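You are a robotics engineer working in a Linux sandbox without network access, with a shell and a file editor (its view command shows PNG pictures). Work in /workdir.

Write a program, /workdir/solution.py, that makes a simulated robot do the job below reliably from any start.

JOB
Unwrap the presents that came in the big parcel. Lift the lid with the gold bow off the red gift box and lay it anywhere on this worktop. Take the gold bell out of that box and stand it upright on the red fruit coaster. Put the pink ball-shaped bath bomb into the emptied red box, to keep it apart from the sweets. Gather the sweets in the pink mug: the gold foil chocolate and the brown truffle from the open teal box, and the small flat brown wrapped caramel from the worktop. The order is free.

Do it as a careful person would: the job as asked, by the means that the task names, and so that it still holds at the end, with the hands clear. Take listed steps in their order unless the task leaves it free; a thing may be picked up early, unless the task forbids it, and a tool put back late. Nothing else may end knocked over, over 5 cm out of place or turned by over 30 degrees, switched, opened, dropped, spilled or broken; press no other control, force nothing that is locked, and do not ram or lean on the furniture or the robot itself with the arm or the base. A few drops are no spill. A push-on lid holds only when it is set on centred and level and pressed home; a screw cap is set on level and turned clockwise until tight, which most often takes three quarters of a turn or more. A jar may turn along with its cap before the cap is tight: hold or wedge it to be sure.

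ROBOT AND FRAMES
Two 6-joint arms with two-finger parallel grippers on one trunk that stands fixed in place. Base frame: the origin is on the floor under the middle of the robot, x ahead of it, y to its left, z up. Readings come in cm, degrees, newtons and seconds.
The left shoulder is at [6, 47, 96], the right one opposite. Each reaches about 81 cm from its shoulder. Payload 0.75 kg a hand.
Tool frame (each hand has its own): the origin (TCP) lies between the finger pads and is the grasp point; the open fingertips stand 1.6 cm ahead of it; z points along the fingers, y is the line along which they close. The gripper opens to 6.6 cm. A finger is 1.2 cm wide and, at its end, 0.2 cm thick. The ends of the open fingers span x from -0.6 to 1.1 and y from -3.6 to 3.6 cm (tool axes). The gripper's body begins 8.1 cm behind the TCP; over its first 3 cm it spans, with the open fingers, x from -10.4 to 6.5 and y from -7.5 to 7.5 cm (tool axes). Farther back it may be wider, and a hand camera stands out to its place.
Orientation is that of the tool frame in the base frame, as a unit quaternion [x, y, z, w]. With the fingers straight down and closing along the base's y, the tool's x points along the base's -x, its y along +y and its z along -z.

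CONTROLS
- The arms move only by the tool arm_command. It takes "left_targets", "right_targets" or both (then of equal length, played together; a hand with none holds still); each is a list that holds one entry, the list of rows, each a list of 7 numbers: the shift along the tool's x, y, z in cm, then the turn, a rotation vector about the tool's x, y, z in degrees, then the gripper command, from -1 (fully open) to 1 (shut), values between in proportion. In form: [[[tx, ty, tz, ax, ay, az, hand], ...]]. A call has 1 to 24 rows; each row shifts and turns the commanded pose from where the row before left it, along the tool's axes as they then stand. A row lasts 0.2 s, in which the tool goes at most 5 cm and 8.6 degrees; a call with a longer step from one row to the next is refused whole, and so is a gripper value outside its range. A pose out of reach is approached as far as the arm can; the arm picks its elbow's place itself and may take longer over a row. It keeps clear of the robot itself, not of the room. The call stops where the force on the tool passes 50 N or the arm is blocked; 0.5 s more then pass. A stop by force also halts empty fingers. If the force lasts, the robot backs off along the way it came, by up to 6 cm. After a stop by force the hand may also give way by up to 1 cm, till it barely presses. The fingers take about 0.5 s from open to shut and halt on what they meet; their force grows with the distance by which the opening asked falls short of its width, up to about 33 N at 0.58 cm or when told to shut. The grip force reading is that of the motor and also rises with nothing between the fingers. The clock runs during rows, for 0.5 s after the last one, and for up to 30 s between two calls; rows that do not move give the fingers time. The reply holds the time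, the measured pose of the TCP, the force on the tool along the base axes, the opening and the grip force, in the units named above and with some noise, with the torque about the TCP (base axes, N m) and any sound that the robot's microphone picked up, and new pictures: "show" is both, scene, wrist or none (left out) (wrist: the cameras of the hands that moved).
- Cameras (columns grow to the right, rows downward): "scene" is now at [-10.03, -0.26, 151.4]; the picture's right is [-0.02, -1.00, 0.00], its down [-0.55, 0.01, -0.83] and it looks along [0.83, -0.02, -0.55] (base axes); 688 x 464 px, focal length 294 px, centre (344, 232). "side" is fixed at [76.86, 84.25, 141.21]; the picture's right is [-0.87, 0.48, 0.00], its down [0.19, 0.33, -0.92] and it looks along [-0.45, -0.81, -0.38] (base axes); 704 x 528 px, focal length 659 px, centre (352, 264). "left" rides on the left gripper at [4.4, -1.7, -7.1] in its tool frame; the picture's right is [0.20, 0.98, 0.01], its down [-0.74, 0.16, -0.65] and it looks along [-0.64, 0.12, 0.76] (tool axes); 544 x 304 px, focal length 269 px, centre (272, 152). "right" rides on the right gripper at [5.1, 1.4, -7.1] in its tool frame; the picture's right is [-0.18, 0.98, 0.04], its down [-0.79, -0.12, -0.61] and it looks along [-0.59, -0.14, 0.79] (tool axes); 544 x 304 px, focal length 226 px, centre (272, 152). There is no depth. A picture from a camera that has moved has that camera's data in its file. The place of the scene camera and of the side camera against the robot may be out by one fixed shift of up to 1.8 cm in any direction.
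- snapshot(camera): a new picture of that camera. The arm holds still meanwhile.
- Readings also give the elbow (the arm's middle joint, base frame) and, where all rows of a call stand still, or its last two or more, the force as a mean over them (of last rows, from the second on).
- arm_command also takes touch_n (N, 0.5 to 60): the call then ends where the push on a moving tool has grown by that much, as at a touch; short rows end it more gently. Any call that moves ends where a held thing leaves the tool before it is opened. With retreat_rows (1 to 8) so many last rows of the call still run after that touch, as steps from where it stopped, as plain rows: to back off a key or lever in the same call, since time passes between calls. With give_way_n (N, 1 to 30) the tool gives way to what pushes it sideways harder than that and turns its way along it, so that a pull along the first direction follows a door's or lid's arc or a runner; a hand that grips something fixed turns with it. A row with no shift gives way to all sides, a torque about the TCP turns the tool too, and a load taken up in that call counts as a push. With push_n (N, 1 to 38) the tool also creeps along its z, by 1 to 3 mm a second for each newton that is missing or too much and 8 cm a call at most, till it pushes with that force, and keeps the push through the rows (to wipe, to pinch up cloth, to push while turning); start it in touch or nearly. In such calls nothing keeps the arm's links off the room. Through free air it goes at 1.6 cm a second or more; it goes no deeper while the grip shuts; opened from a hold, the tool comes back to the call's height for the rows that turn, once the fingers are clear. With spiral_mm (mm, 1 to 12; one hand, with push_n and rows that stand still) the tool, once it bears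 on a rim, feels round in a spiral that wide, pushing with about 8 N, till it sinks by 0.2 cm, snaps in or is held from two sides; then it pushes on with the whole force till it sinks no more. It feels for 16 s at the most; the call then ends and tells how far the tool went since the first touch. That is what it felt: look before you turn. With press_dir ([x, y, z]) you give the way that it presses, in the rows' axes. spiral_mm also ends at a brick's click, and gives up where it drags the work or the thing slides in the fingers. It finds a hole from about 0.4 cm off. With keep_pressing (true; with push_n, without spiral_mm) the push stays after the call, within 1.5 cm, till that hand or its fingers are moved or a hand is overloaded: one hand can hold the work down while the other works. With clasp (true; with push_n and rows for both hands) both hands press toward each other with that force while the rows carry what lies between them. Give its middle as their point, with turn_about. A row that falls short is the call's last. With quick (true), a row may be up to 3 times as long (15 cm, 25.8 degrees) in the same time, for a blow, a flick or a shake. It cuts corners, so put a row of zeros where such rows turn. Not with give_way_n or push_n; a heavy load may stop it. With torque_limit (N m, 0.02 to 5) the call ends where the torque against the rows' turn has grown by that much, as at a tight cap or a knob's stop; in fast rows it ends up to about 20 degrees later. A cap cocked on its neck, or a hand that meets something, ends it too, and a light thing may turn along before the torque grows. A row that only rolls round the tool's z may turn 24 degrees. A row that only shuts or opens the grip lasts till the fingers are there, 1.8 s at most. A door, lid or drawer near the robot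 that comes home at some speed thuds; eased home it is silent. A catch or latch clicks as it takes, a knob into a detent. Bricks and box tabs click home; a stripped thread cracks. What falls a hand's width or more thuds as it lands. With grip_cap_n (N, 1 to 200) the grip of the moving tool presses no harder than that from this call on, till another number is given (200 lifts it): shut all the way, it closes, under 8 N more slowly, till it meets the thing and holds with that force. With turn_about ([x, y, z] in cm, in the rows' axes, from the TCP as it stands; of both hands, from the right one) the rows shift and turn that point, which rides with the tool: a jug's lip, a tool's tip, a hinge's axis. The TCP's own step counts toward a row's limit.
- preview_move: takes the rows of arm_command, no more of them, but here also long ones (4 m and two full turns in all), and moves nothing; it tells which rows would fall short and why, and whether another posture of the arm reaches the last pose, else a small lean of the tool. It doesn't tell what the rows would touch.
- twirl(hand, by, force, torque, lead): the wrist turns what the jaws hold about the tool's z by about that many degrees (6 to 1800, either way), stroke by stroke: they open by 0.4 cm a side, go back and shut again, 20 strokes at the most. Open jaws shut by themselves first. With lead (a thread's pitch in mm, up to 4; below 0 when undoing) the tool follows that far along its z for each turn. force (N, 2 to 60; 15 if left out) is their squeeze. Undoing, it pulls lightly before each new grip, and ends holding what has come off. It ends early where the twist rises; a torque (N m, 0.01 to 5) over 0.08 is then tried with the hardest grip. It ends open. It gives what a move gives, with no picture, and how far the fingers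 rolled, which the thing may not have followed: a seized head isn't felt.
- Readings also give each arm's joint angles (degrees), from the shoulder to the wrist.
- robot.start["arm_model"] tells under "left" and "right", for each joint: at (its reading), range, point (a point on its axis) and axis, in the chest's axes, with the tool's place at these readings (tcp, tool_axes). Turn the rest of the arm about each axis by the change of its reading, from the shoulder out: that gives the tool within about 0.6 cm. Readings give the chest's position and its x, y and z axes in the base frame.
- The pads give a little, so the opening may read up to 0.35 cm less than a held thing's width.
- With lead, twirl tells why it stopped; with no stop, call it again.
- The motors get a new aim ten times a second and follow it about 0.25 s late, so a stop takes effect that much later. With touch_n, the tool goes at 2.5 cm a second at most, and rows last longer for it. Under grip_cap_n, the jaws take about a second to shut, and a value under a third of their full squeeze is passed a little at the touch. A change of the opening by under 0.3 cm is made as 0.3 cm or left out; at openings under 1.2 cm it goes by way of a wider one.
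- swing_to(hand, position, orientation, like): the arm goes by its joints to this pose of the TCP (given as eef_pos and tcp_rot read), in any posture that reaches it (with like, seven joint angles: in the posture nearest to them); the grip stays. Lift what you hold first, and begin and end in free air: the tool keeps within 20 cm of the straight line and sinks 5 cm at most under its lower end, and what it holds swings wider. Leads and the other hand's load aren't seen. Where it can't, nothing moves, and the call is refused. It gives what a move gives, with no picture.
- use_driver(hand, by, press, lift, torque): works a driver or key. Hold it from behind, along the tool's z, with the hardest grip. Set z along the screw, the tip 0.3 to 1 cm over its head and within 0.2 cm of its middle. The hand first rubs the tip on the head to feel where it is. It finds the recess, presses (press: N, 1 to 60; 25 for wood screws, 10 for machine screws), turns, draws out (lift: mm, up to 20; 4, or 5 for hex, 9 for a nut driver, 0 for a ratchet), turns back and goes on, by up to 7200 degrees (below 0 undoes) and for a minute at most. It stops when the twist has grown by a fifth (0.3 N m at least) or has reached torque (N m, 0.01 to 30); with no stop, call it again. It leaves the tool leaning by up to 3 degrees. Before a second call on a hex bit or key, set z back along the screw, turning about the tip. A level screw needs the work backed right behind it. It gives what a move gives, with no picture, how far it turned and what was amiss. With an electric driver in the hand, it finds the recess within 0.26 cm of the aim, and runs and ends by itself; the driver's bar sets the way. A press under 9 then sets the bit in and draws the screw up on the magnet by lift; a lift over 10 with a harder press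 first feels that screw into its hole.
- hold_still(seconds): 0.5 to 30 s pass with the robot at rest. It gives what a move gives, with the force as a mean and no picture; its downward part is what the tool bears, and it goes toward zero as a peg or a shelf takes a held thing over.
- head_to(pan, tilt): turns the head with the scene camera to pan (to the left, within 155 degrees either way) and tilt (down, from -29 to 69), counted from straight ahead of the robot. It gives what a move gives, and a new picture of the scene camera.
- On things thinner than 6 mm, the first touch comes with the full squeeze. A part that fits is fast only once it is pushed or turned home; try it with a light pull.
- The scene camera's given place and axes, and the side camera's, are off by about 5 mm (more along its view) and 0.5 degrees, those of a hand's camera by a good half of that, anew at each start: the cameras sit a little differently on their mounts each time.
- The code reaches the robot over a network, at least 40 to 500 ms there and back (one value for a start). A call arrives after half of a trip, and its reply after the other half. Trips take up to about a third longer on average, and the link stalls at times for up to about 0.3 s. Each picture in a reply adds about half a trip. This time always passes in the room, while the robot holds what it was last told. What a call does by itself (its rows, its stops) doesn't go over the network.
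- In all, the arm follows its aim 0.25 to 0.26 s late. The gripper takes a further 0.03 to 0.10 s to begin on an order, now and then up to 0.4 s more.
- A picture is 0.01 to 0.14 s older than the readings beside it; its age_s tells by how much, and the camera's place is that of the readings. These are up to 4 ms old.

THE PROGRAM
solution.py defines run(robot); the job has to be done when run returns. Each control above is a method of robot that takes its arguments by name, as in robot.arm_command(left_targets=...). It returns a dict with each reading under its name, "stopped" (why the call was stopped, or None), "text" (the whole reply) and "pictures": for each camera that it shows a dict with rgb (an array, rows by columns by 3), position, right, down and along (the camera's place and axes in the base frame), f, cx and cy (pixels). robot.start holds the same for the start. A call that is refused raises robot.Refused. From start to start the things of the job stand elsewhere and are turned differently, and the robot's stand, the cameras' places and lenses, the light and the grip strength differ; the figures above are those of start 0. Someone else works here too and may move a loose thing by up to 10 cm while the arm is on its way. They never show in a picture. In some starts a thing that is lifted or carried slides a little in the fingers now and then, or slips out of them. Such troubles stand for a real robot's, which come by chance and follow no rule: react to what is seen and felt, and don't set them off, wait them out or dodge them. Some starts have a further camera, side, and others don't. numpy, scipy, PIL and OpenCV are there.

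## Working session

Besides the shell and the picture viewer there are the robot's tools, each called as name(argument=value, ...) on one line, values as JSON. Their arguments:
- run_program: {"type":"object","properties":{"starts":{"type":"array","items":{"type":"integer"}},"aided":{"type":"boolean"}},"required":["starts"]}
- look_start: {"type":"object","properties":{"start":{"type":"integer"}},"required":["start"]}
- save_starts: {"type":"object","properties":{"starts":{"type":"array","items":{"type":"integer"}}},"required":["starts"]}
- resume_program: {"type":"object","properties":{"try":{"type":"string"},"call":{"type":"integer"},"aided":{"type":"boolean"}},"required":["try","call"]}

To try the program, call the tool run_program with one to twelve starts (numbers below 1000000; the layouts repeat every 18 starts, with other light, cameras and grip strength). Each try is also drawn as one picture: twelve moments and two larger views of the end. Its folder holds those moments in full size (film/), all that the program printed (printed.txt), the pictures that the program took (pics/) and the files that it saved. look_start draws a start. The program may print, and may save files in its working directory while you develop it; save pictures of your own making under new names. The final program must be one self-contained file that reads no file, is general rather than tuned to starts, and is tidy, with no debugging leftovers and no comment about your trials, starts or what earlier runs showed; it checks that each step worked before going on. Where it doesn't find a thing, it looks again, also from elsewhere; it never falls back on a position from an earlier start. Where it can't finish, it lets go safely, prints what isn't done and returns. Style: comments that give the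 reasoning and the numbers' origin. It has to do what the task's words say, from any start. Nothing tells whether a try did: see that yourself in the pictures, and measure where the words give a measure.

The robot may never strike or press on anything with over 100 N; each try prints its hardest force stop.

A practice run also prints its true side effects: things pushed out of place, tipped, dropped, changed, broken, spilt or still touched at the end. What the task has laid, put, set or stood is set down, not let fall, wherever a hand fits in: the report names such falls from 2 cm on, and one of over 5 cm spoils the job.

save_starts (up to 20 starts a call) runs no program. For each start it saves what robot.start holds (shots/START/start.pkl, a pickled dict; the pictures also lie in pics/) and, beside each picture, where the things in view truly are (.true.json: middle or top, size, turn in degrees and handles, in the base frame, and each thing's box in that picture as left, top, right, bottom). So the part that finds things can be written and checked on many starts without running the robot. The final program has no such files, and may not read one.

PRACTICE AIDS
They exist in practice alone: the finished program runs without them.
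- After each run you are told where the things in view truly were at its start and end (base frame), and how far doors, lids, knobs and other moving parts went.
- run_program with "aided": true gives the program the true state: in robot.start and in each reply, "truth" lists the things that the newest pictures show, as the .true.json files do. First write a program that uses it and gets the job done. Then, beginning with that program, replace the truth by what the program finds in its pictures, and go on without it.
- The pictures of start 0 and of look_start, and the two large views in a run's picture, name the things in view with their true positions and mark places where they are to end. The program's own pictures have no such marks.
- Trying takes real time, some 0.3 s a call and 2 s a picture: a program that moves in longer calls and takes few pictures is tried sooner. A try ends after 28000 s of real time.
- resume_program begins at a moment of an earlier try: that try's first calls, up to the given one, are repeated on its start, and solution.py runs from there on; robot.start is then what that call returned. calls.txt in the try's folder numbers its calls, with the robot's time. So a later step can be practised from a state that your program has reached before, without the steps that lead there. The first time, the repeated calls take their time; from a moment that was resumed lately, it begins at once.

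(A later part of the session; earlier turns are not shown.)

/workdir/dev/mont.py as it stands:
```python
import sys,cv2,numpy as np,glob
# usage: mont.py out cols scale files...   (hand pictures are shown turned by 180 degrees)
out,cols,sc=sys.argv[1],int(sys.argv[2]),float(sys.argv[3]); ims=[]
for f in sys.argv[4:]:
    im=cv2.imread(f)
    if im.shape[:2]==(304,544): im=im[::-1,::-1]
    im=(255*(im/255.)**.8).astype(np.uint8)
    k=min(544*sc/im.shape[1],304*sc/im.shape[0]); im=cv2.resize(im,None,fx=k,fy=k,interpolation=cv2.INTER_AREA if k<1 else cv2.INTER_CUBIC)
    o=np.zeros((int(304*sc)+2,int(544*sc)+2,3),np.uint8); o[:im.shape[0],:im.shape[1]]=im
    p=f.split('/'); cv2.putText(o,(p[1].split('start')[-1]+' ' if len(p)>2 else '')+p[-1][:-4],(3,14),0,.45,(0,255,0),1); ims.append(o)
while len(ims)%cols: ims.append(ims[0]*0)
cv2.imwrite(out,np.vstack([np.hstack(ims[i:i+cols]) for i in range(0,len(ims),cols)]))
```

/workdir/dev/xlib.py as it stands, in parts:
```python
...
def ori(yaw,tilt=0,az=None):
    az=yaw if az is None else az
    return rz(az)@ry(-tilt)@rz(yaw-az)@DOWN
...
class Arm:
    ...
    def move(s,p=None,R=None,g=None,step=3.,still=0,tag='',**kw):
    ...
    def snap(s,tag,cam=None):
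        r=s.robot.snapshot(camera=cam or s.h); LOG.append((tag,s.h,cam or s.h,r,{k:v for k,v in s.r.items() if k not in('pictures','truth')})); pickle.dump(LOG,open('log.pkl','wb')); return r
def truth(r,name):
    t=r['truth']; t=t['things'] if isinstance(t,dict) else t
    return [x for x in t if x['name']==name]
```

run_program(starts=[16,9,2], aided=true)

```text
start 16: the program ran to its end; ended at 107 s after 79 calls; force stops 0; side effects: none; picture: runs/003_start16/film.png
truly, at the start (base frame, cm): box lid middle [38.8, 3.6, 101.1], turned -105.0 degrees; fruit coaster middle [52.9, 16.0, 91.7], turned -71.0 degrees; wrapped caramel middle [36.9, 44.9, 92.4], turned 140.0 degrees; mug middle [54.7, 30.5, 96.2], turned -112.0 degrees; foil chocolate middle [37.8, 22.7, 92.8], turned -98.0 degrees; chocolate truffle middle [37.5, 18.8, 93.0], turned -98.0 degrees; bath bomb middle [45.2, -28.7, 94.1], turned -118.0 degrees; gift box middle [38.8, 3.6, 96.3], turned -105.0 degrees; gift box middle [37.6, 20.7, 94.6], turned -98.0 degrees; wooden star middle [35.5, -67.7, 92.3], turned -90.0 degrees; big parcel middle [65.7, -47.0, 100.0], turned -90.0 degrees; front packing tape middle [50.8, -17.0, 100.0], turned -90.0 degrees; marker pen middle [56.7, 2.8, 92.4], turned -100.0 degrees
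truly, at the end (base frame, cm): box lid middle [39.1, 3.8, 101.1], turned -105.0 degrees; fruit coaster middle [52.9, 16.0, 91.7], turned -71.0 degrees; wrapped caramel middle [36.9, 44.9, 92.4], turned 140.0 degrees; mug middle [54.7, 30.5, 96.2], turned -112.0 degrees; foil chocolate middle [37.8, 22.7, 92.8], turned -98.0 degrees; chocolate truffle middle [37.5, 18.8, 93.0], turned -98.0 degrees; bath bomb middle [45.2, -28.7, 94.1], turned -118.0 degrees; gift box middle [39.0, 3.7, 96.3], turned -105.0 degrees; gift box middle [37.6, 20.7, 94.6], turned -98.0 degrees; marker pen middle [56.7, 2.8, 92.4], turned -100.0 degrees; lid middle [68.5, 26.4, 103.5], turned -4.0 degrees; mug middle [55.9, 46.6, 96.4], turned -110.0 degrees; cocoa tin middle [68.5, 26.4, 97.8], turned -4.0 degrees; top kitchen chest drawer middle [52.0, 12.8, 78.3], slid to 0.0 (shut 0.0, open 58.5); marker cap middle [61.8, 1.8, 92.3], turned -100.0 degrees; wooden star middle [35.5, -67.7, 92.3], turned -90.0 degrees
truly, parts that move: top kitchen chest drawer slides from 0 (shut) to 585 (open) mm: 0 at the start, 0 to 0 on the way, 0 at the end
] F [ 17.  -16.4   4. ] gap 5.3 0.0 t 77.1 None
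left corr cmd [ 38.93   4.59 107.64] err [ 0.06 -0.11 -1.83] [ 1.2   1.59 -0.19] F [ 0.5 -1.8 -8.6] gap 5.3 0.0 t 78.3 None
left corr cmd [ 38.97   4.58 107.99] err [ 0.08 -0.16 -1.46] [ 0.9   1.21 -0.17] F [-3.2  1.8 -8.9] gap 5.3 0.0 t 79.4 None
left touch cmd [ 38.97   4.58 102.99] err [ 0.12 -0.17  3.42] [ 0.88  1.06 -0.12] F [11.3 -9.9  8.4] gap 5.3 0.0 t 80.5 stopped in row 2 (left hand): the force on the tool changed by as much as was asked; the commanded pose now lies on the row's line, as far along as the tool got
left shut cmd [ 39.09   4.41 106.41] err [ 0.1   0.05 -0.97] [0.03 0.2  0.11] F [ 17.4 -16.8   7.3] gap 0.02 0.1 t 83.8 None
left lift cmd [ 39.09   4.41 114.41] err [-0.31  0.57  0.76] [-1.32 -1.15  0.11] F [-18.2  17.  -14.2] gap 0.02 0.0 t 87.7 None
left over cmd [ 32.   -14.4  111.66] err [ 4.01 12.32  2.62] [ -0.62  -0.81 -23.86] F [ 1.3 -0.1  4.2] gap 0.02 0.2 t 88.9 None
left corr cmd [ 27.99 -26.72 109.04] err [ 5.64 22.34  4.41] [ -0.4   -0.62 -23.65] F [-6.3 10.1 -2.9] gap 0.02 0.0 t 89.9 None
left corr cmd [ 26.36 -36.74 107.25] err [ 6.7  31.53  5.95] [ -0.79  -0.76 -23.55] F [-5.4  9.1 -2.8] gap 0.02 0.1 t 90.6 None
left low cmd [ 26.36 -36.74  94.25] err [ 6.94 30.87  5.66] [ -0.65  -0.65 -23.9 ] F [ 11.3 -19.6  10.4] gap 0.02 0.1 t 92.3 None
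left touch cmd [ 26.36 -36.74  88.25] err [ 6.88 30.71 11.58] [ -1.47  -1.33 -24.19] F [-4.8  7.6 -3.1] gap 0.02 0.0 t 93.6 stopped in row 4 (left hand): the force on the tool changed by as much as was asked; the commanded pose now lies on the row's line, as far along as the tool got
left  cmd [33.24 -6.03 99.83] err [-0.23 -0.16  0.09] [-0.33  0.05 -0.44] F [-3.4  2.1 -1. ] gap 4.98 0.0 t 96.1 None
left  cmd [ 33.24  -6.03 119.83] err [-0.14  0.29 -6.72] [-0.57 -0.14 -0.22] F [-8.7 12.4 -6.1] gap 5.0 0.0 t 97.7 None
left  cmd [ 33.24  -6.03 119.83] err [ 0.01  0.35 -6.67] [-0.24 -0.34  0.27] F [-4.8  8.3 -1.5] gap 6.59 0.2 t 98.7 None
left bell cmd [ 35.8   6.6 110.2] err [-2.04 -8.77  0.38] [-32.76 -11.78 -26.49] F [-7.3  8.7 -2.9] gap 6.59 0.1 t 100.0 None
left bell cmd [ 35.8   6.6 109.2] err [-1.77 -9.64 -1.53] [-31.37 -10.13 -26.19] F [ 12.3 -18.6   4.2] gap 6.59 0.0 t 102.0 None
left bell cmd [ 34.8   7.6 107.2] err [ -1.12 -10.75  -1.81] [-31.77  -9.91 -26.44] F [ 11.8 -14.3  -2.2] gap 6.59 0.0 t 103.8 None
[]
left  cmd [ 28.  30. 122.] err [  9.18  -5.7  -16.68] [-33.25  -9.8  -25.81] F [ 2.4 -1.7 -8.9] gap 6.59 0.0 t 106.5 None

start 9: the program ran to its end; ended at 119 s after 78 calls; force stops 0; side effects: none; picture: runs/003_start9/film.png
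truly, at the start (base frame, cm): box lid middle [41.4, 8.3, 99.9], turned -80.0 degrees; fruit coaster middle [61.4, 18.8, 90.5], turned -126.0 degrees; wrapped caramel middle [34.6, 55.9, 91.2], turned 178.0 degrees; mug middle [54.1, 33.2, 95.0], turned 2.0 degrees; foil chocolate middle [38.9, 29.5, 91.6], turned -77.0 degrees; chocolate truffle middle [40.0, 25.6, 91.8], turned -77.0 degrees; bath bomb middle [29.0, -30.4, 93.3], turned 84.0 degrees; gift box middle [41.4, 8.3, 95.1], turned -80.0 degrees; gift box middle [39.4, 27.5, 93.4], turned -77.0 degrees; wooden star middle [35.0, -62.4, 91.1], turned -91.0 degrees; big parcel middle [66.2, -42.2, 98.8], turned -91.0 degrees; teaspoon middle [35.2, -77.2, 90.7], turned -90.0 degrees; marker pen middle [57.8, 7.8, 91.2], turned -101.0 degrees; front packing tape middle [51.7, -12.0, 98.8], turned -91.0 degrees
truly, at the end (base frame, cm): box lid middle [41.4, 8.3, 99.9], turned -80.0 degrees; fruit coaster middle [61.4, 18.8, 90.5], turned -126.0 degrees; wrapped caramel middle [34.6, 55.9, 91.2], turned 178.0 degrees; mug middle [54.1, 33.2, 95.0], turned 2.0 degrees; chocolate truffle middle [40.0, 25.6, 91.8], turned -77.0 degrees; bath bomb middle [29.0, -30.4, 93.3], turned 84.0 degrees; gift box middle [41.4, 8.3, 95.1], turned -80.0 degrees; gift box middle [39.4, 27.5, 93.4], turned -77.0 degrees; wooden star middle [35.0, -62.4, 91.1], turned -91.0 degrees; marker pen middle [57.8, 7.8, 91.2], turned -101.0 degrees; big parcel middle [66.2, -42.2, 98.8], turned -91.0 degrees; top kitchen chest drawer middle [53.3, 17.8, 77.1], slid to 0.0 (shut 0.0, open 58.5)
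truly, parts that move: top kitchen chest drawer slides from 0 (shut) to 585 (open) mm: 0 at the start, 0 to 0 on the way, 0 at the end
0.   -0.75] [0.43 0.62 0.  ] F [11.1 -9.7  5.2] gap 5.3 0.2 t 82.2 None
left corr cmd [ 41.32   9.18 105.71] err [-0.26  0.13 -1.27] [ 0.67  0.86 -0.14] F [-3.8  1.6 -8.2] gap 5.3 0.0 t 83.5 None
left corr cmd [ 41.5    9.06 106.23] err [-0.25  0.08 -0.72] [ 0.19  0.5  -0.05] F [-8.3  5.3 -8.8] gap 5.3 0.1 t 84.7 None
left touch cmd [ 41.5    9.06 101.23] err [-0.18  0.09  4.23] [ 0.21  0.3  -0.17] F [-6.2  4.5 -4.8] gap 5.3 0.1 t 86.4 stopped in row 4 (left hand): the force on the tool changed by as much as was asked; the commanded pose now lies on the row's line, as far along as the tool got
left shut cmd [ 41.32   9.15 105.46] err [0.07 0.1  0.26] [ 0.09 -0.11 -0.13] F [-11.6  10.2  -6.6] gap 0.0 3.1 t 89.8 None
left lift cmd [ 41.32   9.15 113.46] err [0.09 0.1  0.36] [-0.4  -0.43  0.11] F [-15.4  13.9 -13.4] gap 0.0 3.0 t 93.9 None
left over cmd [ 32.    -9.7  110.46] err [0.97 1.63 0.71] [-0.3  -0.47 -1.21] F [-2.7  6.  -0.9] gap 0.0 3.5 t 96.6 None
left corr cmd [ 31.03 -11.33 109.75] err [1.71 3.06 1.48] [-0.62 -0.66 -1.  ] F [-0.1  1.7  4.2] gap 0.0 3.2 t 97.4 None
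left corr cmd [ 30.29 -12.76 108.98] err [2.02 3.95 1.94] [-0.83 -0.83 -1.14] F [-0.2  1.3  4.4] gap 0.0 3.0 t 98.3 None
left low cmd [ 30.29 -12.76  95.98] err [ 2.09  3.61 -0.66] [ 1.41  0.29 -1.04] F [ 11.2 -23.4   1.5] gap 0.0 3.9 t 100.0 None
left touch cmd [ 30.29 -12.76  89.98] err [2.08 3.67 2.62] [ 0.05 -0.49 -0.93] F [-2.3  4.9 -1.8] gap 0.0 3.6 t 104.0 stopped in row 16 (left hand): the force on the tool changed by as much as was asked; the commanded pose now lies on the row's line, as far along as the tool got
left  cmd [32.37 -9.09 92.6 ] err [0.   0.01 0.  ] [ 0.06  0.09 -0.02] F [-4.7 10.7 -2.4] gap 4.94 0.0 t 106.2 None
left  cmd [ 32.37  -9.09 112.6 ] err [-0.09  0.31 -1.97] [-0.49 -0.15 -0.15] F [-5.  13.7 -5.1] gap 4.94 0.1 t 108.3 None
left  cmd [ 32.37  -9.09 112.6 ] err [-0.15  0.47 -1.2 ] [-0.93 -0.42 -0.2 ] F [-3.8  9.  -2.2] gap 6.59 0.1 t 110.0 None
left bell cmd [ 38.4  11.3 109. ] err [ -3.28 -11.02  -1.83] [-19.78 -13.18 -10.07] F [  6.5 -12.9   1.2] gap 6.59 0.1 t 111.4 None
left bell cmd [ 38.4  11.3 108. ] err [ -3.12 -11.3   -1.61] [-19.48 -12.6   -9.83] F [ 12.  -19.9   6.2] gap 6.59 0.1 t 113.7 None
left bell cmd [ 37.4  12.3 106. ] err [ -2.4  -11.8   -1.78] [-19.55 -12.64  -9.67] F [  9.7 -14.2  -0.3] gap 6.59 0.1 t 115.9 None
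[]
left  cmd [ 28.  30. 122.] err [ -2.    -6.16 -11.22] [-20.26 -13.11  -9.65] F [ 1.8 -3.4 -7.8] gap 6.59 0.1 t 118.7 None

start 2: the program ran to its end; ended at 108 s after 79 calls; force stops 0; side effects: none; picture: runs/003_start2/film.png
truly, at the start (base frame, cm): box lid middle [40.3, 3.0, 99.9], turned -76.0 degrees; fruit coaster middle [59.7, 14.1, 90.5], turned 25.0 degrees; wrapped caramel middle [38.0, 46.3, 91.3], turned -3.0 degrees; mug middle [55.2, 28.5, 95.1], turned -2.0 degrees; foil chocolate middle [38.9, 22.9, 91.6], turned -75.0 degrees; chocolate truffle middle [40.2, 19.1, 91.8], turned -75.0 degrees; bath bomb middle [30.3, -34.7, 93.0], turned 89.0 degrees; gift box middle [40.3, 3.0, 95.2], turned -76.0 degrees; gift box middle [39.5, 21.0, 93.4], turned -75.0 degrees; wooden star middle [39.1, -68.4, 91.1], turned -88.0 degrees; front packing tape middle [52.7, -17.3, 98.8], turned -88.0 degrees; big parcel middle [68.6, -46.8, 98.8], turned -88.0 degrees; marker pen middle [58.0, 2.7, 91.2], turned -98.0 degrees
truly, at the end (base frame, cm): box lid middle [40.5, 3.3, 99.9], turned -75.0 degrees; fruit coaster middle [59.7, 14.1, 90.5], turned 25.0 degrees; wrapped caramel middle [38.0, 46.3, 91.3], turned -3.0 degrees; mug middle [55.2, 28.5, 95.1], turned -2.0 degrees; chocolate truffle middle [40.2, 19.1, 91.8], turned -75.0 degrees; bath bomb middle [30.3, -34.7, 93.0], turned 89.0 degrees; gift box middle [40.4, 3.1, 95.2], turned -75.0 degrees; gift box middle [39.5, 21.0, 93.4], turned -75.0 degrees; marker pen middle [58.0, 2.7, 91.2], turned -98.0 degrees; mug middle [55.7, 46.5, 95.2], turned -108.0 degrees; top kitchen chest drawer middle [53.0, 12.5, 77.1], slid to 0.0 (shut 0.0, open 58.5);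 wooden star middle [39.1, -68.4, 91.1], turned -88.0 degrees; marker cap middle [63.1, 1.9, 91.1], turned -98.0 degrees; ribbon middle [68.7, 39.5, 90.5]; dish soap bottle middle [74.2, 27.7, 101.0], turned -171.0 degrees; soap cap middle [74.2, 27.7, 111.6], turned -171.0 degrees
truly, parts that move: top kitchen chest drawer slides from 0 (shut) to 585 (open) mm: 0 at the start, 0 to 0 on the way, 0 at the end
 0.68 -0.02] F [ 11.6 -13.4   6.6] gap 5.29 0.1 t 79.6 None
left corr cmd [ 40.03   4.13 105.9 ] err [ 0.07 -0.21 -1.91] [ 1.57  1.16 -0.04] F [ 0.7 -2.4 -7.1] gap 5.29 0.0 t 80.7 None
left corr cmd [ 40.02   4.08 106.87] err [ 0.04 -0.19 -1.8 ] [ 1.42  1.1  -0.2 ] F [-0.4  0.8 -8.5] gap 5.29 0.0 t 81.9 None
left touch cmd [ 40.02   4.08 101.87] err [ 0.11 -0.23  2.74] [ 1.33  1.03 -0.1 ] F [ 11.7 -12.8   6.6] gap 5.29 0.0 t 83.1 stopped in row 3 (left hand): the force on the tool changed by as much as was asked; the commanded pose now lies on the row's line, as far along as the tool got
left shut cmd [ 40.13   3.85 104.61] err [ 0.01  0.06 -0.75] [-0.07 -0.09  0.02] F [ 7.3 -8.  -0.5] gap 0.0 0.0 t 86.3 None
left lift cmd [ 40.13   3.85 112.61] err [-0.44  0.51  0.98] [-1.4  -1.48 -0.17] F [-15.2  16.  -14.2] gap 0.0 0.0 t 90.2 None
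left over cmd [ 32.   -15.   110.46] err [3.55 9.32 2.09] [-0.78 -0.74 -4.14] F [-8.2 13.  -6.2] gap 0.0 0.1 t 91.7 None
left corr cmd [ 28.45 -24.32 108.37] err [ 6.66 18.12  3.92] [-0.76 -0.85 -3.95] F [-4.8 11.2 -4.8] gap 0.0 0.0 t 92.4 None
left corr cmd [ 25.34 -33.12 106.54] err [ 9.55 26.76  5.7 ] [-0.76 -0.85 -3.95] F [-3.9  8.1 -0.4] gap 0.0 0.0 t 93.2 None
left low cmd [ 25.34 -33.12  93.54] err [ 9.82 26.05  7.74] [-2.99 -2.11 -4.07] F [  8.3 -15.9  20.5] gap 0.0 0.0 t 94.8 None
left touch cmd [ 25.34 -33.12  87.54] err [ 9.86 25.91 13.71] [-3.81 -2.43 -4.01] F [-2.3  3.9 -1.8] gap 0.0 0.3 t 96.1 stopped in row 4 (left hand): the force on the tool changed by as much as was asked; the commanded pose now lies on the row's line, as far along as the tool got
left  cmd [ 35.2   -7.21 101.25] err [-0.09 -0.02  0.07] [ 0.09  0.07 -0.11] F [  5.8 -10.9   6.9] gap 4.9 0.0 t 97.6 None
left  cmd [ 35.2   -7.21 121.25] err [-0.28  0.29 -7.49] [-0.43 -0.35 -0.35] F [-7.2 15.5 -8.4] gap 4.9 0.1 t 99.2 None
left  cmd [ 35.2   -7.21 121.25] err [-0.19  0.35 -7.47] [-0.27 -0.38  0.01] F [-3.4  5.3 -0.7] gap 6.6 0.0 t 100.2 None
left bell cmd [ 37.3   6.  109. ] err [ -2.04 -11.01   2.92] [-37.72 -21.25 -16.11] F [-0.3 -1.   3.9] gap 6.6 0.2 t 101.2 None
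left bell cmd [ 37.3   6.  108. ] err [ -1.57 -11.92   1.29] [-35.98 -19.93 -15.95] F [ 12.4 -19.3   5.8] gap 6.6 0.0 t 103.2 None
left bell cmd [ 36.3   7.  106. ] err [ -0.62 -13.12   1.63] [-36.44 -20.72 -15.7 ] F [  4.6 -12.7  -1.8] gap 6.6 0.2 t 105.3 None
[]
left  cmd [ 28.  30. 122.] err [  4.76  -7.27 -17.83] [-37.95 -20.66 -15.68] F [12.3 -8.3  1.6] gap 6.6 0.1 t 108.0 None
```

```bash
cd /workdir; cat > dev/kin.py <<'E'
import numpy as np
from scipy.spatial.transform import Rotation as Rot
SH={'left':np.array([6,47,96.]),'right':np.array([6,-47,96.])}
def rz(a): a=np.radians(a); c,s=np.cos(a),np.sin(a); return np.array([[c,-s,0],[s,c,0],[0,0,1]])
def ry(a): a=np.radians(a); c,s=np.cos(a),np.sin(a); return np.array([[c,0,s],[0,1,0],[-s,0,c]])
L1,L2,L3,BEND=30.585,20.+10,20.,11.227
# canonical angles: azimuth, shoulder, elbow, forearm roll (about forearm), wrist pitch, roll (about tool z)
def fk(h,q):
    A=rz(q[0]); e=SH[h]+A@ry(q[1]+BEND)@[0,0,L1]; F=A@ry(q[1]+q[2]); w=e+F[:,2]*L2
    G=F@rz(q[3]); R=G@ry(q[4])@rz(q[5]); p=w+R[:,2]*L3
    ax=np.array([[0,0,1],A[:,1],A[:,1],F[:,2],G[:,1],R[:,2]]); pt=np.array([SH[h],SH[h],e,w,w,w])
    return p,R,ax,pt
def canon(h,j):
    j=np.array(j)[[0,1,3,4,5,6]]
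    return j*([-1,1,1,-1,1,-1] if h=='left' else 1)
def ik(h,p,R):
    w=p-R[:,2]*L3-SH[h]; d=np.linalg.norm(w)
    if d>L1+L2: return None
    az=np.degrees(np.arctan2(w[1],w[0]))
    el=np.degrees(np.arccos((d*d-L1**2-L2**2)/(2*L1*L2)))
    up=np.degrees(np.arctan2(np.hypot(w[0],w[1]),w[2])-np.arccos((d*d+L1**2-L2**2)/(2*L1*d)))
    M=(rz(az)@ry(up+el)).T@R
    return np.array([az,up-BEND,el+BEND,*np.degrees([np.arctan2(M[1,2],M[0,2]),np.arccos(M[2,2]),np.arctan2(M[2,1],-M[2,0])])])
def tau(h,q,F,T):
    p,R,ax,pt=fk(h,q)
    return np.array([a@(np.cross((p-o)/100,F)+T) for a,o in zip(ax,pt)])
E
cat > tmp/f.py <<'E'
import sys; sys.path.insert(0,'dev')
from kin import *
import pickle
np.set_printoptions(precision=2,suppress=True,linewidth=200)
for run in ('003_start16','003_start9','003_start2'):
    M=pickle.load(open(f'runs/{run}/moves.pkl','rb')); prev={}; E=[];T=[]
    for h,tag,p,R,r in M:
        if tag=='touch': break
        q=ik(h,np.array(r[h+'_eef_pos']),Rot.from_quat(r[h+'_tcp_rot']).as_matrix()); qj=canon(h,r[h+'_joint angles']); qc=ik(h,p,R)
        t=tau(h,q,np.array(r.get(h+'_mean force',r[h+'_force'])),np.array(r[h+'_ft_torque']))
        if run=='003_start16' and h=='left': print(tag[:4],'dq',np.round(q-prev.get(h,q))[:3],'e',qc-qj,'tau',t[:5], round(abs(q-qj).max(),2), qj[1:3])
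        prev[h]=q; E.append(qc-qj);T.append(t)
    E=np.array(E);T=np.array(T)
    for j in range(6):
        c=np.polyfit(T[:,j],E[:,j],1); print(j,c,round((np.polyval(c,T[:,j])-E[:,j]).std(),2),round(E[:,j].std(),2),end=' | ')
    print()
E
python3 tmp/f.py
```

```text
cal dq [0. 0. 0.] e [-1.51 -0.46 -0.28  0.63 -0.65 -1.24] tau [ 1.04  0.24 -3.3  -0.69 -2.55] 0.15 [-34.1 118.6]
cal dq [-38.  32. -38.] e [-0.68  0.69 -0.44  0.42  0.06 -0.38] tau [ 0.09  0.79  4.17 -0.05  2.28] 0.14 [-2.6 80.9]
cal dq [ 15. -23.  33.] e [-0.73 -0.97  0.41  0.67 -0.17 -0.62] tau [ 0.22 -0.12 -4.09 -0.38 -2.25] 0.05 [-25.7 113.7]
cal dq [-10.  26. -34.] e [-0.36  0.78 -0.67  0.34  0.09 -0.18] tau [0.21 0.94 4.46 0.07 2.42] 0.11 [ 0.6 80. ]
cal dq [-15. -15.  22.] e [-0.6  -0.88  0.19  0.77 -0.09 -0.89] tau [ 0.11 -0.21 -4.34  0.2  -2.62] 0.1 [-13.9 101.9]
cal dq [-13. -15.   7.] e [ 0.31 -0.35  0.05 -0.04 -0.07  0.64] tau [-0.08  0.09 -3.22  0.32 -2.47] 0.11 [-29.3 108.8]
cal dq [ 12.  25. -32.] e [ 0.02  1.08 -0.82  0.09  0.31 -0.39] tau [-0.08  1.19  4.51 -0.04  2.42] 0.19 [-4.5 77.1]
cal dq [  3. -30.  38.] e [-0.38 -0.26 -0.03  0.36 -0.06 -0.39] tau [-0.72 -0.3  -3.92 -0.01 -2.17] 0.07 [-34.2 115. ]
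cal dq [ -2.  51. -66.] e [-0.07  0.57 -0.37  0.03  0.14 -0.74] tau [-0.06  1.58  4.87 -0.04  3.3 ] 0.07 [17.1 49.5]
cal dq [ 10. -18.  33.] e [-0.11 -1.27  0.2   0.07 -0.16 -0.12] tau [ 1.16 -0.07 -4.61 -0.42 -3.46] 0.07 [-1.2 82.2]
cal dq [-42.  -1.  -1.] e [ 0.33  0.46 -0.35 -0.25 -0.13  0.27] tau [ 1.28  1.11  4.04 -0.63  2.86] 0.08 [-1.9 81.7]
cal dq [ 38.  12. -28.] e [-0.18  1.22 -0.98  0.1   0.39 -0.13] tau [-0.4   2.15  5.5   0.16  3.85] 0.2 [ 9.6 53.3]
cal dq [-14.  -3.  21.] e [-0.23 -1.19 -0.    0.32 -0.08 -0.39] tau [-0.27 -0.65 -5.45  0.28 -3.88] 0.13 [ 7.1 73.7]
cal dq [-9. -5.  7.] e [ 0.11 -1.12  0.01  0.01  0.16 -0.05] tau [-0.8  -0.47 -5.41  0.38 -4.04] 0.09 [ 1.9 80.5]
cal dq [ -7.  14. -32.] e [ 0.02  1.1  -1.23  0.03  0.39  0.09] tau [ 1.51  2.36  5.69 -0.3   4.4 ] 0.15 [15.9 48.7]
cal dq [  4. -21.  42.] e [ 0.49 -1.03  0.14 -0.38 -0.43  0.51] tau [-1.57 -0.01 -4.7   0.19 -3.16] 0.11 [-5.3 90.8]
 dq [ 33.  -3. -24.] e [ 0.01  0.93 -0.51  0.4   0.38  0.21] tau [-0.02  0.85  3.89  0.07  1.95] 0.12 [-8.2 66.7]
abov dq [ -5.  37. -25.] e [-0.4   0.18  0.58  0.09 -0.49  0.23] tau [-2.01  2.72  5.79  0.44  5.01] 0.16 [29.3 41.9]
corr dq [-0. -0.  1.] e [-0.29 -0.1   1.35  0.22 -0.83  0.33] tau [ 1.01 -2.89 -2.69 -0.35 -1.16] 0.05 [29.3 42.6]
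corr dq [0. 0. 1.] e [-0.2  -0.42  1.29  0.2  -0.85  0.34] tau [ 1.13 -2.76 -3.41 -0.36 -2.06] 0.07 [29.3 43.5]
abov dq [ 0. -2. 14.] e [-0.   -1.56 -0.03  0.05 -0.21 -0.09] tau [ 1.94 -0.57 -5.81 -0.45 -5.14] 0.14 [27.9 57.5]
corr dq [ 0.  0. -2.] e [ 0.02 -1.46 -0.94  0.1   0.3  -0.38] tau [-0.1   3.85  2.09  0.5  -0.25] 0.16 [27.9 55.4]
corr dq [-0.  0. -1.] e [ 0.04 -1.2  -0.65  0.12  0.27 -0.34] tau [-0.51  3.88  3.05  0.49  0.7 ] 0.09 [27.9 54. ]
0 [-0.03 -0.21] 0.36 0.36 | 1 [ 0.16 -0.39] 0.85 0.9 | 2 [-0.08 -0.14] 0.5 0.63 | 3 [-0.12  0.27] 0.3 0.31 | 4 [ 0.03 -0.08] 0.38 0.4 | 5 [-2.64 -0.15] 0.38 0.4 | 
0 [-0.04 -0.16] 0.3 0.31 | 1 [ 0.25 -0.55] 0.83 0.89 | 2 [-0.07 -0.13] 0.66 0.74 | 3 [-0.2   0.22] 0.4 0.41 | 4 [ 0.03 -0.01] 0.46 0.47 | 5 [ 0.67 -0.17] 0.29 0.29 | 
0 [ 0.01 -0.06] 0.22 0.22 | 1 [ 0.13 -0.49] 0.77 0.78 | 2 [-0.06 -0.19] 0.38 0.47 | 3 [-0.06  0.1 ] 0.45 0.45 | 4 [0.   0.05] 0.38 0.38 | 5 [ 0.34 -0.03] 0.29 0.29 | 
```

```bash
cd /workdir; cat > dev/pnp.py <<'E'
import numpy as np, itertools
from scipy.spatial.transform import Rotation as Rot
from scipy.optimize import least_squares
from kin import rz
C8=np.array(list(itertools.product((-.5,.5),repeat=3)))
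_a,_b=np.meshgrid(np.linspace(0,2*np.pi,36),np.linspace(-np.pi/2,np.pi/2,19)); SP=.5*np.stack([np.cos(_a)*np.cos(_b),np.sin(_a)*np.cos(_b),np.sin(_b)],-1).reshape(-1,3)
def pts(t):
    n=t['name']
    if 'size' not in t: return None
    s=np.array(t['size']);c=np.array(t['centre']);R=rz(t['yaw'])
    if t['tilt']>1: return None
    if n in('gift box','brown parcel end','top packing tape'): return c+(C8*s)@R.T
    if n=='box lid' and s[0]>13: return np.vstack([c+[0,0,-.9]+(C8*[13.8,13.8,2.4])@R.T,c+[0,0,2.]+(C8*[5.5,1.8,0])@R.T])
    if n in('bath bomb','chocolate truffle','foil chocolate'): return c+(SP*s)@R.T
def camR(c):
    u,_,v=np.linalg.svd(np.stack([c['right'],c['down'],c['along']],1)); return u@v
def true_cam(c,truth,pivot=None):
    """returns (shift of pivot, rotvec deg about pivot), rms, n"""
    H,W=c['rgb'].shape[:2]; R0=camR(c); p0=np.array(c['position']); pivot=p0 if pivot is None else np.asarray(pivot)
    D=[(pts(t),np.array(t['box'],float)) for t in truth if isinstance(t.get('box'),list)]
    D=[(P,b) for P,b in D if P is not None and ((P-p0)@R0[:,2]).min()>3]
    def res(x,pr=True):
        Q=Rot.from_rotvec(x[3:],degrees=True).as_matrix(); R=Q@R0; p=pivot+x[:3]+Q@(p0-pivot); o=[]
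        for P,b in D:
            d=(P-p)@R; uv=d[:,:2]/d[:,2:]*c['f']+[c['cx'],c['cy']]
            m=np.r_[uv.min(0),uv.max(0)]; ok=(b>1)&(b<np.array([W,H,W,H])-2)
            o+=list((m-b)[ok])
        return np.r_[o,x[:3]/3,x[3:]/20] if pr else np.array(o)
    s=least_squares(res,np.zeros(6),loss='soft_l1'); s=least_squares(res,s.x,loss='cauchy'); r=res(s.x,False)
    sd=np.sqrt(np.diag(np.linalg.pinv(s.jac.T@s.jac)))
    return s.x,np.median(abs(r)) if len(r) else 9,len(r),sd
E
cat > tmp/g.py <<'E'
import sys; sys.path.insert(0,'dev')
from kin import *; from pnp import *
import pickle
np.set_printoptions(precision=2,suppress=True,linewidth=200)
for run in ('003_start16','003_start9','003_start2'):
    L=pickle.load(open(f'runs/{run}/log.pkl','rb')); D={'left':[],'right':[]}
    for tag,h,cam,r,rd in L:
        if tag not in('cal','lid8','lid3'): continue
        c=r['pictures'][cam]; p=np.array(rd[h+'_eef_pos']); R=Rot.from_quat(rd[h+'_tcp_rot']).as_matrix()
        x,e,n,sd=true_cam(c,r['truth'],p); q=canon(h,rd[h+'_joint angles'])
        if run=='003_start9': print(h[0],tag,q.round(),x,round(e,2),n,sd[:3].max().round(2))
        if sd[:3].max()<.5: D[h].append((q,x,sd))
    pickle.dump(D,open(f'tmp/{run}.pkl','wb'))
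E
python3 tmp/g.py
```

```text
l cal [ 13. -38. 122. -36.  88.  40.] [0. 0. 0. 0. 0. 0.] 9 0 3.0
l cal [-31.  -8.  88.   1.  97.  22.] [0. 0. 0. 0. 0. 0.] 9 0 3.0
l cal [-15. -31. 119. -16.  71.  38.] [0. 0. 0. 0. 0. 0.] 9 0 3.0
l cal [-26.  -4.  88.  -1.  96.  48.] [0. 0. 0. 0. 0. 0.] 9 0 3.0
l cal [-40.  12.  50.  -1. 124. -40.] [0. 0. 0. 0. 0. 0.] 9 0 3.0
l cal [-42. -19. 108.   6.  71. -69.] [0. 0. 0. 0. 0. 0.] 9 0 3.0
l cal [-57. -34. 113.  16.  81. -42.] [0. 0. 0. 0. 0. 0.] 9 0 3.0
l cal [-25. -10. 100.  -2.  81.  60.] [0. 0. 0. 0. 0. 0.] 9 0 3.0
l cal [-43.  -9.  84.   2.  97. -53.] [0. 0. 0. 0. 0. 0.] 9 0 3.0
l cal [-53. -11.  88.  12.  79.  37.] [0. 0. 0. 0. 0. 0.] 9 0 3.0
l cal [-35.   3.  81. -19.  76.  51.] [0. 0. 0. 0. 0. 0.] 9 0 3.0
l cal [-72.   7.  74.  28.  84. -66.] [0. 0. 0. 0. 0. 0.] 9 0 3.0
l cal [-34.  -5.  88. -29.  73. -20.] [0. 0. 0. 0. 0. 0.] 9 0 3.0
l cal [-78.  -6.  88.  31.  82. -52.] [0. 0. 0. 0. 0. 0.] 9 0 3.0
l cal [-39.   4.  62.  -6.  98.  54.] [0. 0. 0. 0. 0. 0.] 9 0 3.0
l cal [-54.   2.  82.  11.  75.  22.] [0. 0. 0. 0. 0. 0.] 9 0 3.0
r cal [ 49.  24.  49.  14.  83. -17.] [0. 0. 0. 0. 0. 0.] 9 0 3.0
r cal [ 48.  15.  67.  16.  70. -22.] [0. 0. 0. 0. 0. 0.] 9 0 3.0
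r cal [53.  5. 80. 11. 60.  7.] [0. 0. 0. 0. 0. 0.] 9 0 3.0
r cal [50. 14. 68. 22. 66. 25.] [0. 0. 0. 0. 0. 0.] 9 0 3.0
r cal [57. 21. 47.  1. 87. -5.] [0. 0. 0. 0. 0. 0.] 9 0 3.0
r cal [ 78.  27.  49. -30.  83.  59.] [0. 0. 0. 0. 0. 0.] 9 0 3.0
r cal [38. 22. 49. 32. 92. -7.] [0. 0. 0. 0. 0. 0.] 9 0 3.0
l lid8 [-40.  16.  66. -19.  75.  41.] [0. 0. 0. 0. 0. 0.] 9 0 3.0
l lid3 [-40.  16.  75. -21.  67.  44.] [0. 0. 0. 0. 0. 0.] 9 0 3.0
```

```bash
cd /workdir; python3 -c "
import pickle
L=pickle.load(open('runs/003_start9/log.pkl','rb'))
print(L[3][3]['truth'][:2]); print({k for t in L[3][3]['truth'] for k in t}); print(list(L[3][3]['pictures']['left']))"; cat runs/003_start9/pics/004_left.json; ls runs/003_start9/pics | head -12 | tr '\n' ' '; head -c 600 runs/003_start9/calls.txt
```

```text
[{'name': 'box lid', 'centre': [41.4, 8.3, 99.9], 'size': [13.8, 13.8, 4.2], 'yaw': -80.0, 'tilt': 0, 'foot_top_z': [97.8, 102.0]}, {'name': 'fruit coaster', 'centre': [61.4, 18.8, 90.5], 'size': [9.8, 9.8, 0.4], 'yaw': -126.0, 'tilt': 0, 'foot_top_z': [90.3, 90.7]}]
{'top_z', 'tilt', 'size', 'handles', 'axis', 'centre', 'shut_open', 'corners', 'yaw', 'moves', 'name', 'now', 'foot_top_z'}
['position', 'right', 'down', 'along', 'f', 'cx', 'cy', 'age_s', 'rgb']
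000_left.json 000_left.png 000_right.json 000_right.png 000_scene.json 000_scene.png 000_side.json 000_side.png 002_left.json 002_left.png 005_left.json 005_left.png 1 2.6 s arm_command
2 2.8 s snapshot
3 5.6 s arm_command
4 5.8 s snapshot
5 7.9 s arm_command
6 8.1 s snapshot
7 10.4 s arm_command
8 10.6 s snapshot
9 14.1 s arm_command
10 14.3 s snapshot
11 16.9 s arm_command
12 17.0 s snapshot
13 19.6 s arm_command
14 19.7 s snapshot
15 23.3 s arm_command
16 23.4 s snapshot
17 27.6 s arm_command
18 27.8 s snapshot
19 32.1 s arm_command
20 32.3 s snapshot
21 34.5 s arm_command
22 34.7 s snapshot
23 38.5 s arm_command
24 38.6 s snapshot
25 41.2 s arm_command
26 41.4 s snapshot
27 44.2 s arm_command
28 44.3 s snapshot
29 47.7 s arm_command
30 47.9 s snapshotcat: runs/003_start9/pics/004_left.json: No such file or directory
```

```bash
cd /workdir; cat > dev/pnp.py <<'E'
import numpy as np, itertools, cv2
from scipy.spatial.transform import Rotation as Rot
from scipy.optimize import least_squares
from scipy import ndimage as ndi
from kin import rz
C8=np.array(list(itertools.product((-.5,.5),repeat=3)))
def camR(c):
    u,_,v=np.linalg.svd(np.stack([c['right'],c['down'],c['along']],1)); return u@v
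def scores(rgb):
    f=cv2.GaussianBlur(rgb.astype(np.float32),(0,0),.7); r,g,b=f[...,0],f[...,1],f[...,2]
    return {'red':(r-1.3*g),'teal':((g+b)/2-r)}, {'red':(r>1.9*g+8)&(r>1.7*b+8),'teal':(g>1.35*r+5)&(b>1.2*r+5)}
def true_cam(c,truth,pivot=None,draw=None):
    H,W=c['rgb'].shape[:2]; R0=camR(c); p0=np.array(c['position']); pivot=p0 if pivot is None else np.asarray(pivot)
    S,M=scores(c['rgb']); D=[]
    for t in truth:
        if t['name'] not in('gift box','box lid'): continue
        s=np.array(t['size']);ce=np.array(t['centre']);R=rz(t['yaw'])
        if t['name']=='gift box': D.append((ce+(C8*s)@R.T,'red' if s[0]>12 else 'teal',ce))
        elif s[0]>13: D.append((ce+[0,0,-.9]+(C8*[13.8,13.8,2.4])@R.T,'red',ce))
    def pr(x,P):
        Q=Rot.from_rotvec(x[3:6],degrees=True).as_matrix(); d=(P-(pivot+x[:3]+Q@(p0-pivot)))@(Q@R0)
        return d[:,:2]/d[:,2:]*c['f']+[c['cx']-.5,c['cy']-.5]
    D=[d for d in D if ((d[0]-p0)@R0[:,2]).min()>3]
    x=np.zeros(6)
    for rng in (35,25,15,8,5,3,3):
        PP=[];NN=[];QQ=[]
        hulls=[cv2.convexHull(pr(x,P).astype(np.float32)) for P,_,_ in D]
        for k,(P,col,ce) in enumerate(D):
            uv=pr(x,P); idx=cv2.convexHull(uv.astype(np.float32),returnPoints=False)[:,0]
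            for a,b in zip(idx,np.roll(idx,-1)):
                d=uv[b]-uv[a]; l=np.linalg.norm(d)
                if l<6: continue
                n=np.array([d[1],-d[0]])/l
                if n@(uv[a]-uv.mean(0))<0: n=-n
                X=P[a]+np.linspace(.08,.92,min(40,int(l/4)+1))[:,None]*(P[b]-P[a])
                for Xi,u in zip(X,pr(x,X)):
                    if not(3<u[0]<W-4 and 3<u[1]<H-4): continue
                    if any(cv2.pointPolygonTest(hh,tuple(map(float,u)),True)>-1 for j,hh in enumerate(hulls) if j!=k): continue
                    t=np.arange(-rng-3,rng+3.1,.5); q=u+t[:,None]*n
                    m=ndi.map_coordinates(M[col].astype(float),q.T[::-1],order=1,mode='nearest'); v=ndi.map_coordinates(S[col],q.T[::-1],order=1,mode='nearest')
                    i=np.where((m[6:-7]>=.5)&(m[7:-6]<.5))[0]+6
                    i=[j for j in i if m[j-6]>.5 and m[j+6]<.5]
                    if not i: continue
                    j=min(i,key=lambda j:abs(t[j])); w=v[j-6:j+7]; 
                    if w[0]-w[-1]<5: continue
                    tt=t[j-6]+.5*(np.clip((w-w[-1])/(w[0]-w[-1]),0,1).sum()-.5)
                    PP.append(Xi);NN.append(n);QQ.append(u+tt*n)
        if len(PP)<20: return x,9,0,np.ones(6)*9
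        PP,NN,QQ=map(np.array,(PP,NN,QQ))
        f=lambda x:np.r_[((pr(x,PP)-QQ)*NN).sum(1)/max(.5,rng/8),x[:3]/(.3 if rng>10 else 2),x[3:]/20]
        s=least_squares(f,x,loss='cauchy'); x=s.x
    if draw is not None:
        im=c['rgb'][...,::-1].copy()
        for P,_,_ in D: cv2.polylines(im,[(cv2.convexHull(pr(x,P).astype(np.float32))*16).astype(np.int32)],True,(0,255,0),1,shift=4)
        draw.append(im)
    sd=2*np.sqrt(np.diag(np.linalg.pinv(s.jac.T@s.jac)))
    return x,np.median(abs(s.fun[:-6]))*.5,len(PP),sd
E
python3 tmp/g.py
```

```text
l cal [ 13. -38. 122. -36.  88.  40.] [-0.24  0.05  0.87  2.84 -0.03  0.42] 0.34 103 0.3
l cal [-31.  -8.  88.   1.  97.  22.] [-0.3  -0.74  0.91  3.   -1.91 -0.  ] 0.26 158 0.34
l cal [-15. -31. 119. -16.  71.  38.] [-1.25  4.46 -0.15 -0.11 -5.03 -5.07] 0.41 68 0.36
l cal [-26.  -4.  88.  -1.  96.  48.] [ 0.42 -0.56  0.19  1.51 -0.96 -0.81] 0.35 166 0.13
l cal [-40.  12.  50.  -1. 124. -40.] [ 0.29 -0.43 -0.01  1.58 -1.35 -0.15] 0.24 124 0.34
l cal [-42. -19. 108.   6.  71. -69.] [ 0.18 -0.24  0.33  2.36 -1.43  0.18] 0.39 157 0.28
l cal [-57. -34. 113.  16.  81. -42.] [ 0.18 -0.56  1.11  1.89 -0.88  0.15] 0.31 162 0.23
l cal [-25. -10. 100.  -2.  81.  60.] [ 0.24 -0.61  0.2   1.42 -1.19 -0.84] 0.27 183 0.08
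l cal [-43.  -9.  84.   2.  97. -53.] [ 0.61 -0.11  0.29  1.31 -0.5  -0.17] 0.38 110 0.4
l cal [-53. -11.  88.  12.  79.  37.] [ 0.01 -0.63  0.31  0.96 -1.89 -0.94] 0.31 94 0.4
l cal [-35.   3.  81. -19.  76.  51.] [ 0.36 -0.47  0.1   0.81 -1.27 -1.29] 0.22 91 0.12
l cal [-72.   7.  74.  28.  84. -66.] [ 0.17 -0.44  0.26  1.21 -1.81 -0.52] 0.24 148 0.14
l cal [-34.  -5.  88. -29.  73. -20.] [ 0.26 -1.04 -0.01  3.24 -1.7   0.52] 0.38 172 0.17
l cal [-78.  -6.  88.  31.  82. -52.] [ 0.42 -0.61  0.58  1.11 -1.23 -0.82] 0.24 116 0.26
l cal [-39.   4.  62.  -6.  98.  54.] [ 0.56 -0.9   0.43  1.76 -0.53 -0.98] 0.32 98 0.36
l cal [-54.   2.  82.  11.  75.  22.] [ 0.08 -0.88  0.3   1.43 -1.89 -0.54] 0.24 103 0.26
r cal [ 49.  24.  49.  14.  83. -17.] [ 1.    0.22 -1.2  -3.29  0.32 -1.68] 0.22 105 0.11
r cal [ 48.  15.  67.  16.  70. -22.] [ 0.77  0.29 -1.17 -3.4   0.26 -1.12] 0.24 111 0.17
r cal [53.  5. 80. 11. 60.  7.] [ 1.09  0.07 -1.11 -2.79  0.25 -0.54] 0.36 116 0.33
r cal [50. 14. 68. 22. 66. 25.] [ 0.74  0.04 -1.33 -3.1   0.14 -0.8 ] 0.29 119 0.26
r cal [57. 21. 47.  1. 87. -5.] [ 1.25 -0.02 -0.81 -2.67  0.17 -2.51] 0.21 102 0.21
r cal [ 78.  27.  49. -30.  83.  59.] [ 1.5  -0.11 -0.06 -0.46 -1.53 -2.81] 0.17 126 0.19
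r cal [38. 22. 49. 32. 92. -7.] [ 1.04  0.34 -1.45 -4.07  1.7  -1.01] 0.21 105 0.24
l lid8 [-40.  16.  66. -19.  75.  41.] [ 0.31 -0.72  0.12  1.42 -1.38 -1.11] 0.09 75 0.28
l lid3 [-40.  16.  75. -21.  67.  44.] [ 0.19 -0.67  0.07  1.22 -1.62 -1.16] 0.16 72 0.11
```

```bash
cd /workdir; sed -i 's/    return x,np.median(abs(s.fun\[:-6\]))\*.5,len(PP),sd/    true_cam.last=(PP,NN,QQ,abs(s.fun[:-6])<2)\n    return x,np.median(abs(s.fun[:-6]))*.5,len(PP),sd/' dev/pnp.py
cat > tmp/g2.py <<'E'
import sys; sys.path.insert(0,'dev')
from kin import *; from pnp import *
import pickle,os
np.set_printoptions(precision=2,suppress=True,linewidth=200)
def grav(h,q):
    p,R,ax,pt=fk(h,q); 
    ms=[((pt[1]+pt[2])/2,.8,2),((pt[2]+pt[3])/2,.75,3),(pt[3]+R[:,2]*7,.75,6)]
    return np.array([sum(ax[j]@np.cross((c-pt[j])/100,[0,0,-9.8*m]) for c,m,n in ms if j<n) for j in range(6)])
for run in sys.argv[1:]:
    fn=f'tmp/{run}_c.pkl'
    if not os.path.exists(fn):
        L=pickle.load(open(f'runs/{run}/log.pkl','rb')); D={'left':[],'right':[]}
        for tag,h,cam,r,rd in L:
            if tag not in('cal','lid8','lid3'): continue
            c=r['pictures'][cam]; p=np.array(rd[h+'_eef_pos']); R=Rot.from_quat(rd[h+'_tcp_rot']).as_matrix()
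            x,e,n,sd=true_cam(c,r['truth'],p); q=canon(h,rd[h+'_joint angles'])
            if n and sd[:3].max()<.6 and abs(x[:3]).max()<3:
                PP,NN,QQ,ok=true_cam.last; D[h].append((q,x,sd,p,R,{k:v for k,v in c.items() if k!='rgb'},PP[ok],NN[ok],QQ[ok],grav(h,q)))
        pickle.dump(D,open(fn,'wb'))
    D=pickle.load(open(fn,'rb'))
    for h in D:
      for name,pri in (('off+sag+mount',[2]*6+[0,.3,.3,2,2,0]+[.3]*3+[.3]*3),):
        pri=np.array(pri)
        def pose(x,d):
            q,_,_,p,R,c,PP,NN,QQ,g=d
            p0,R0,_,_=fk(h,q); p1,R1,_,_=fk(h,q+x[:6]+x[6:12]*g); Rt=R1@R0.T@R; pt=p+p1-p0
            return pt,Rt
        def res(y):
            x=y*pri;o=[]
            for d in D[h]:
                q,_,_,p,R,c,PP,NN,QQ,g=d; pt,Rt=pose(x,d)
                cp=pt+Rt@(R.T@(c['position']-p)+x[12:15]); cR=Rt@Rot.from_rotvec(x[15:18],degrees=True).as_matrix()@R.T@camR(c)
                e=(PP-cp)@cR; o.append(((e[:,:2]/e[:,2:]*c['f']+[c['cx']-.5,c['cy']-.5]-QQ)*NN).sum(1))
            return np.r_[np.concatenate(o)/3,y]
        s=least_squares(res,np.zeros(len(pri)),loss='soft_l1'); x=s.x*pri
        print(run,h,len(D[h]),'med px',round(np.median(abs(s.fun[:-len(pri)]))*3,2),'off',x[:6],'sag',x[7:11],'mount',x[12:])
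        print('   per view',np.array([np.sqrt(np.mean(a**2))*3 for a in np.split(s.fun[:-len(pri)],np.cumsum([len(d[6]) for d in D[h]])[:-1])]).round(1))
E
python3 tmp/g2.py 003_start16 003_start9 003_start2
```

```text
003_start16 left 16 med px 0.5 off [ 1.33  1.01  0.34 -3.3   0.9   3.19] sag [-0.01 -0.19 -1.04 -1.43] mount [ 0.03  0.11 -0.55  0.05  0.08  0.03]
   per view [0.8 1.5 0.8 0.7 0.9 0.5 0.7 2.9 0.6 1.  0.6 0.8 1.  0.7 0.5 0.5]
003_start16 right 7 med px 0.28 off [-0.36 -0.47  0.39  1.08 -0.31  4.19] sag [ 0.   -0.05  0.94  0.68] mount [-0.01 -0.14 -0.2  -0.42 -0.08  0.05]
   per view [0.5 0.5 0.5 0.4 0.5 0.4 0.4]
003_start9 left 17 med px 0.5 off [-0.58  0.6  -0.48  1.19 -0.25  0.41] sag [-0.03  0.11 -0.49 -1.38] mount [-0.46  0.11 -0.35 -0.23  0.07  0.02]
   per view [1.1 1.7 0.6 0.8 0.9 1.  0.6 0.8 0.5 0.7 0.6 1.  0.5 0.5 0.6 0.6 0.7]
003_start9 right 7 med px 0.34 off [ 0.62  1.35 -0.86 -3.43  1.25  2.25] sag [-0.07 -0.02 -0.28  1.86] mount [-0.54 -0.19  0.67 -0.37  0.39  0.04]
   per view [0.6 0.4 0.7 0.5 0.4 0.6 0.6]
003_start2 left 18 med px 0.67 off [ 1.61  0.7   0.64 -3.29  2.54  3.72] sag [-0.02 -0.46 -0.02  1.84] mount [-0.    0.14 -0.14  0.12  0.06  0.02]
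   per view [0.7 2.6 1.  0.9 1.2 0.5 1.  2.  0.7 1.  0.8 0.6 0.9 0.9 0.9 1.  1.3 0.8]
003_start2 right 7 med px 0.38 off [-0.37 -1.14  0.58  1.32 -0.51  1.66] sag [ 0.09 -0.06  0.72  0.72] mount [-0.26 -0.37  0.31 -0.11 -0.42  0.05]
   per view [0.5 0.4 0.5 0.4 0.5 0.5 0.5]
```

```bash
cd /workdir
sed -i 's/^np.set_printoptions/_o=open("out.txt","w")\ndef print(*a): _o.write(" ".join(map(str,a))+"\\n"); _o.flush()\nnp.set_printoptions/' dev/xlib.py
cat > dev/e3.py <<'E'
def run(robot):
    L,Rr=Arm(robot,'left'),Arm(robot,'right'); S=robot.start
    lid=truth(S,'box lid')[0]; c=np.array(lid['centre']); top=lid['foot_top_z'][1]
    k=np.array([c[0],c[1],top])
    for p,R in (([32,30,112],ori(-20,0)),([48,15,110],ori(-80,30,-40)),([60,20,112],ori(-30,50)),([32,30,112],ori(-20,0))):
        L.move(p,R,still=3,tag='base'); q0=ik('left',np.array(p,float),R)
        for s in (2.5,3,2.5,2,1.5,1,.5,0,-.5,-1,-3,-2.5,-2,-1.5,-1,-.5,0,.5,.5,1):
            P,Q,_,_=fk('left',q0+s*np.array([1,1,-1,1,1,1])); L.move(P,Q,tag=f'hy{s}',still=1)
    yaw=lid['yaw']
    R=ori(yaw,30)
    g=k+[0,0,-1.6]-R[:,2]*1.8+[-.2,.7,0]
    L.move(g+[0,0,10],R,tag='above',g=-.5); L.move(g+[0,0,3],step=1,tag='above'); L.snap('lid3')
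    for i in range(12): 
        L.move(L.cp-[0,0,.4],tag='dn')
    L.snap('lid0')
    L.move(g=1,still=3,tag='shut',grip_cap_n=15); L.snap('shut')
    L.move(L.cp+[0,0,9],tag='lift',step=.5); L.snap('lift')
    q=np.array([32,c[1]-18,g[2]-7.5])
    L.move(q+[0,0,14],ori(L.az(q),38),tag='over',step=2)
    L.move(L.cp-[0,0,13],ori(L.az(q),30),tag='low');L.move(L.cp-[0,0,4],tag='touch',touch_n=5,step=.3); L.snap('down')
    L.move(g=-.5,still=2); L.move(L.cp+[-3,5,16]); L.move(g=-1)
    az=L.az(k)
    for t,o in ((0,[-3,3,5]),(15,[-3,3,6]),(35,[-4,4,4]),(35,[-2,2,1])):
        L.move(k+o,ori(az,t),tag='bell',still=2); r=L.snap('bell')
    print(truth(r,'bell ornament'))
    L.move([28,30,122],ori(-30,20))
    L.snap('scene','scene')
E
cat dev/kin.py dev/xlib.py dev/e3.py > solution.py
```

```text
(no output)
```

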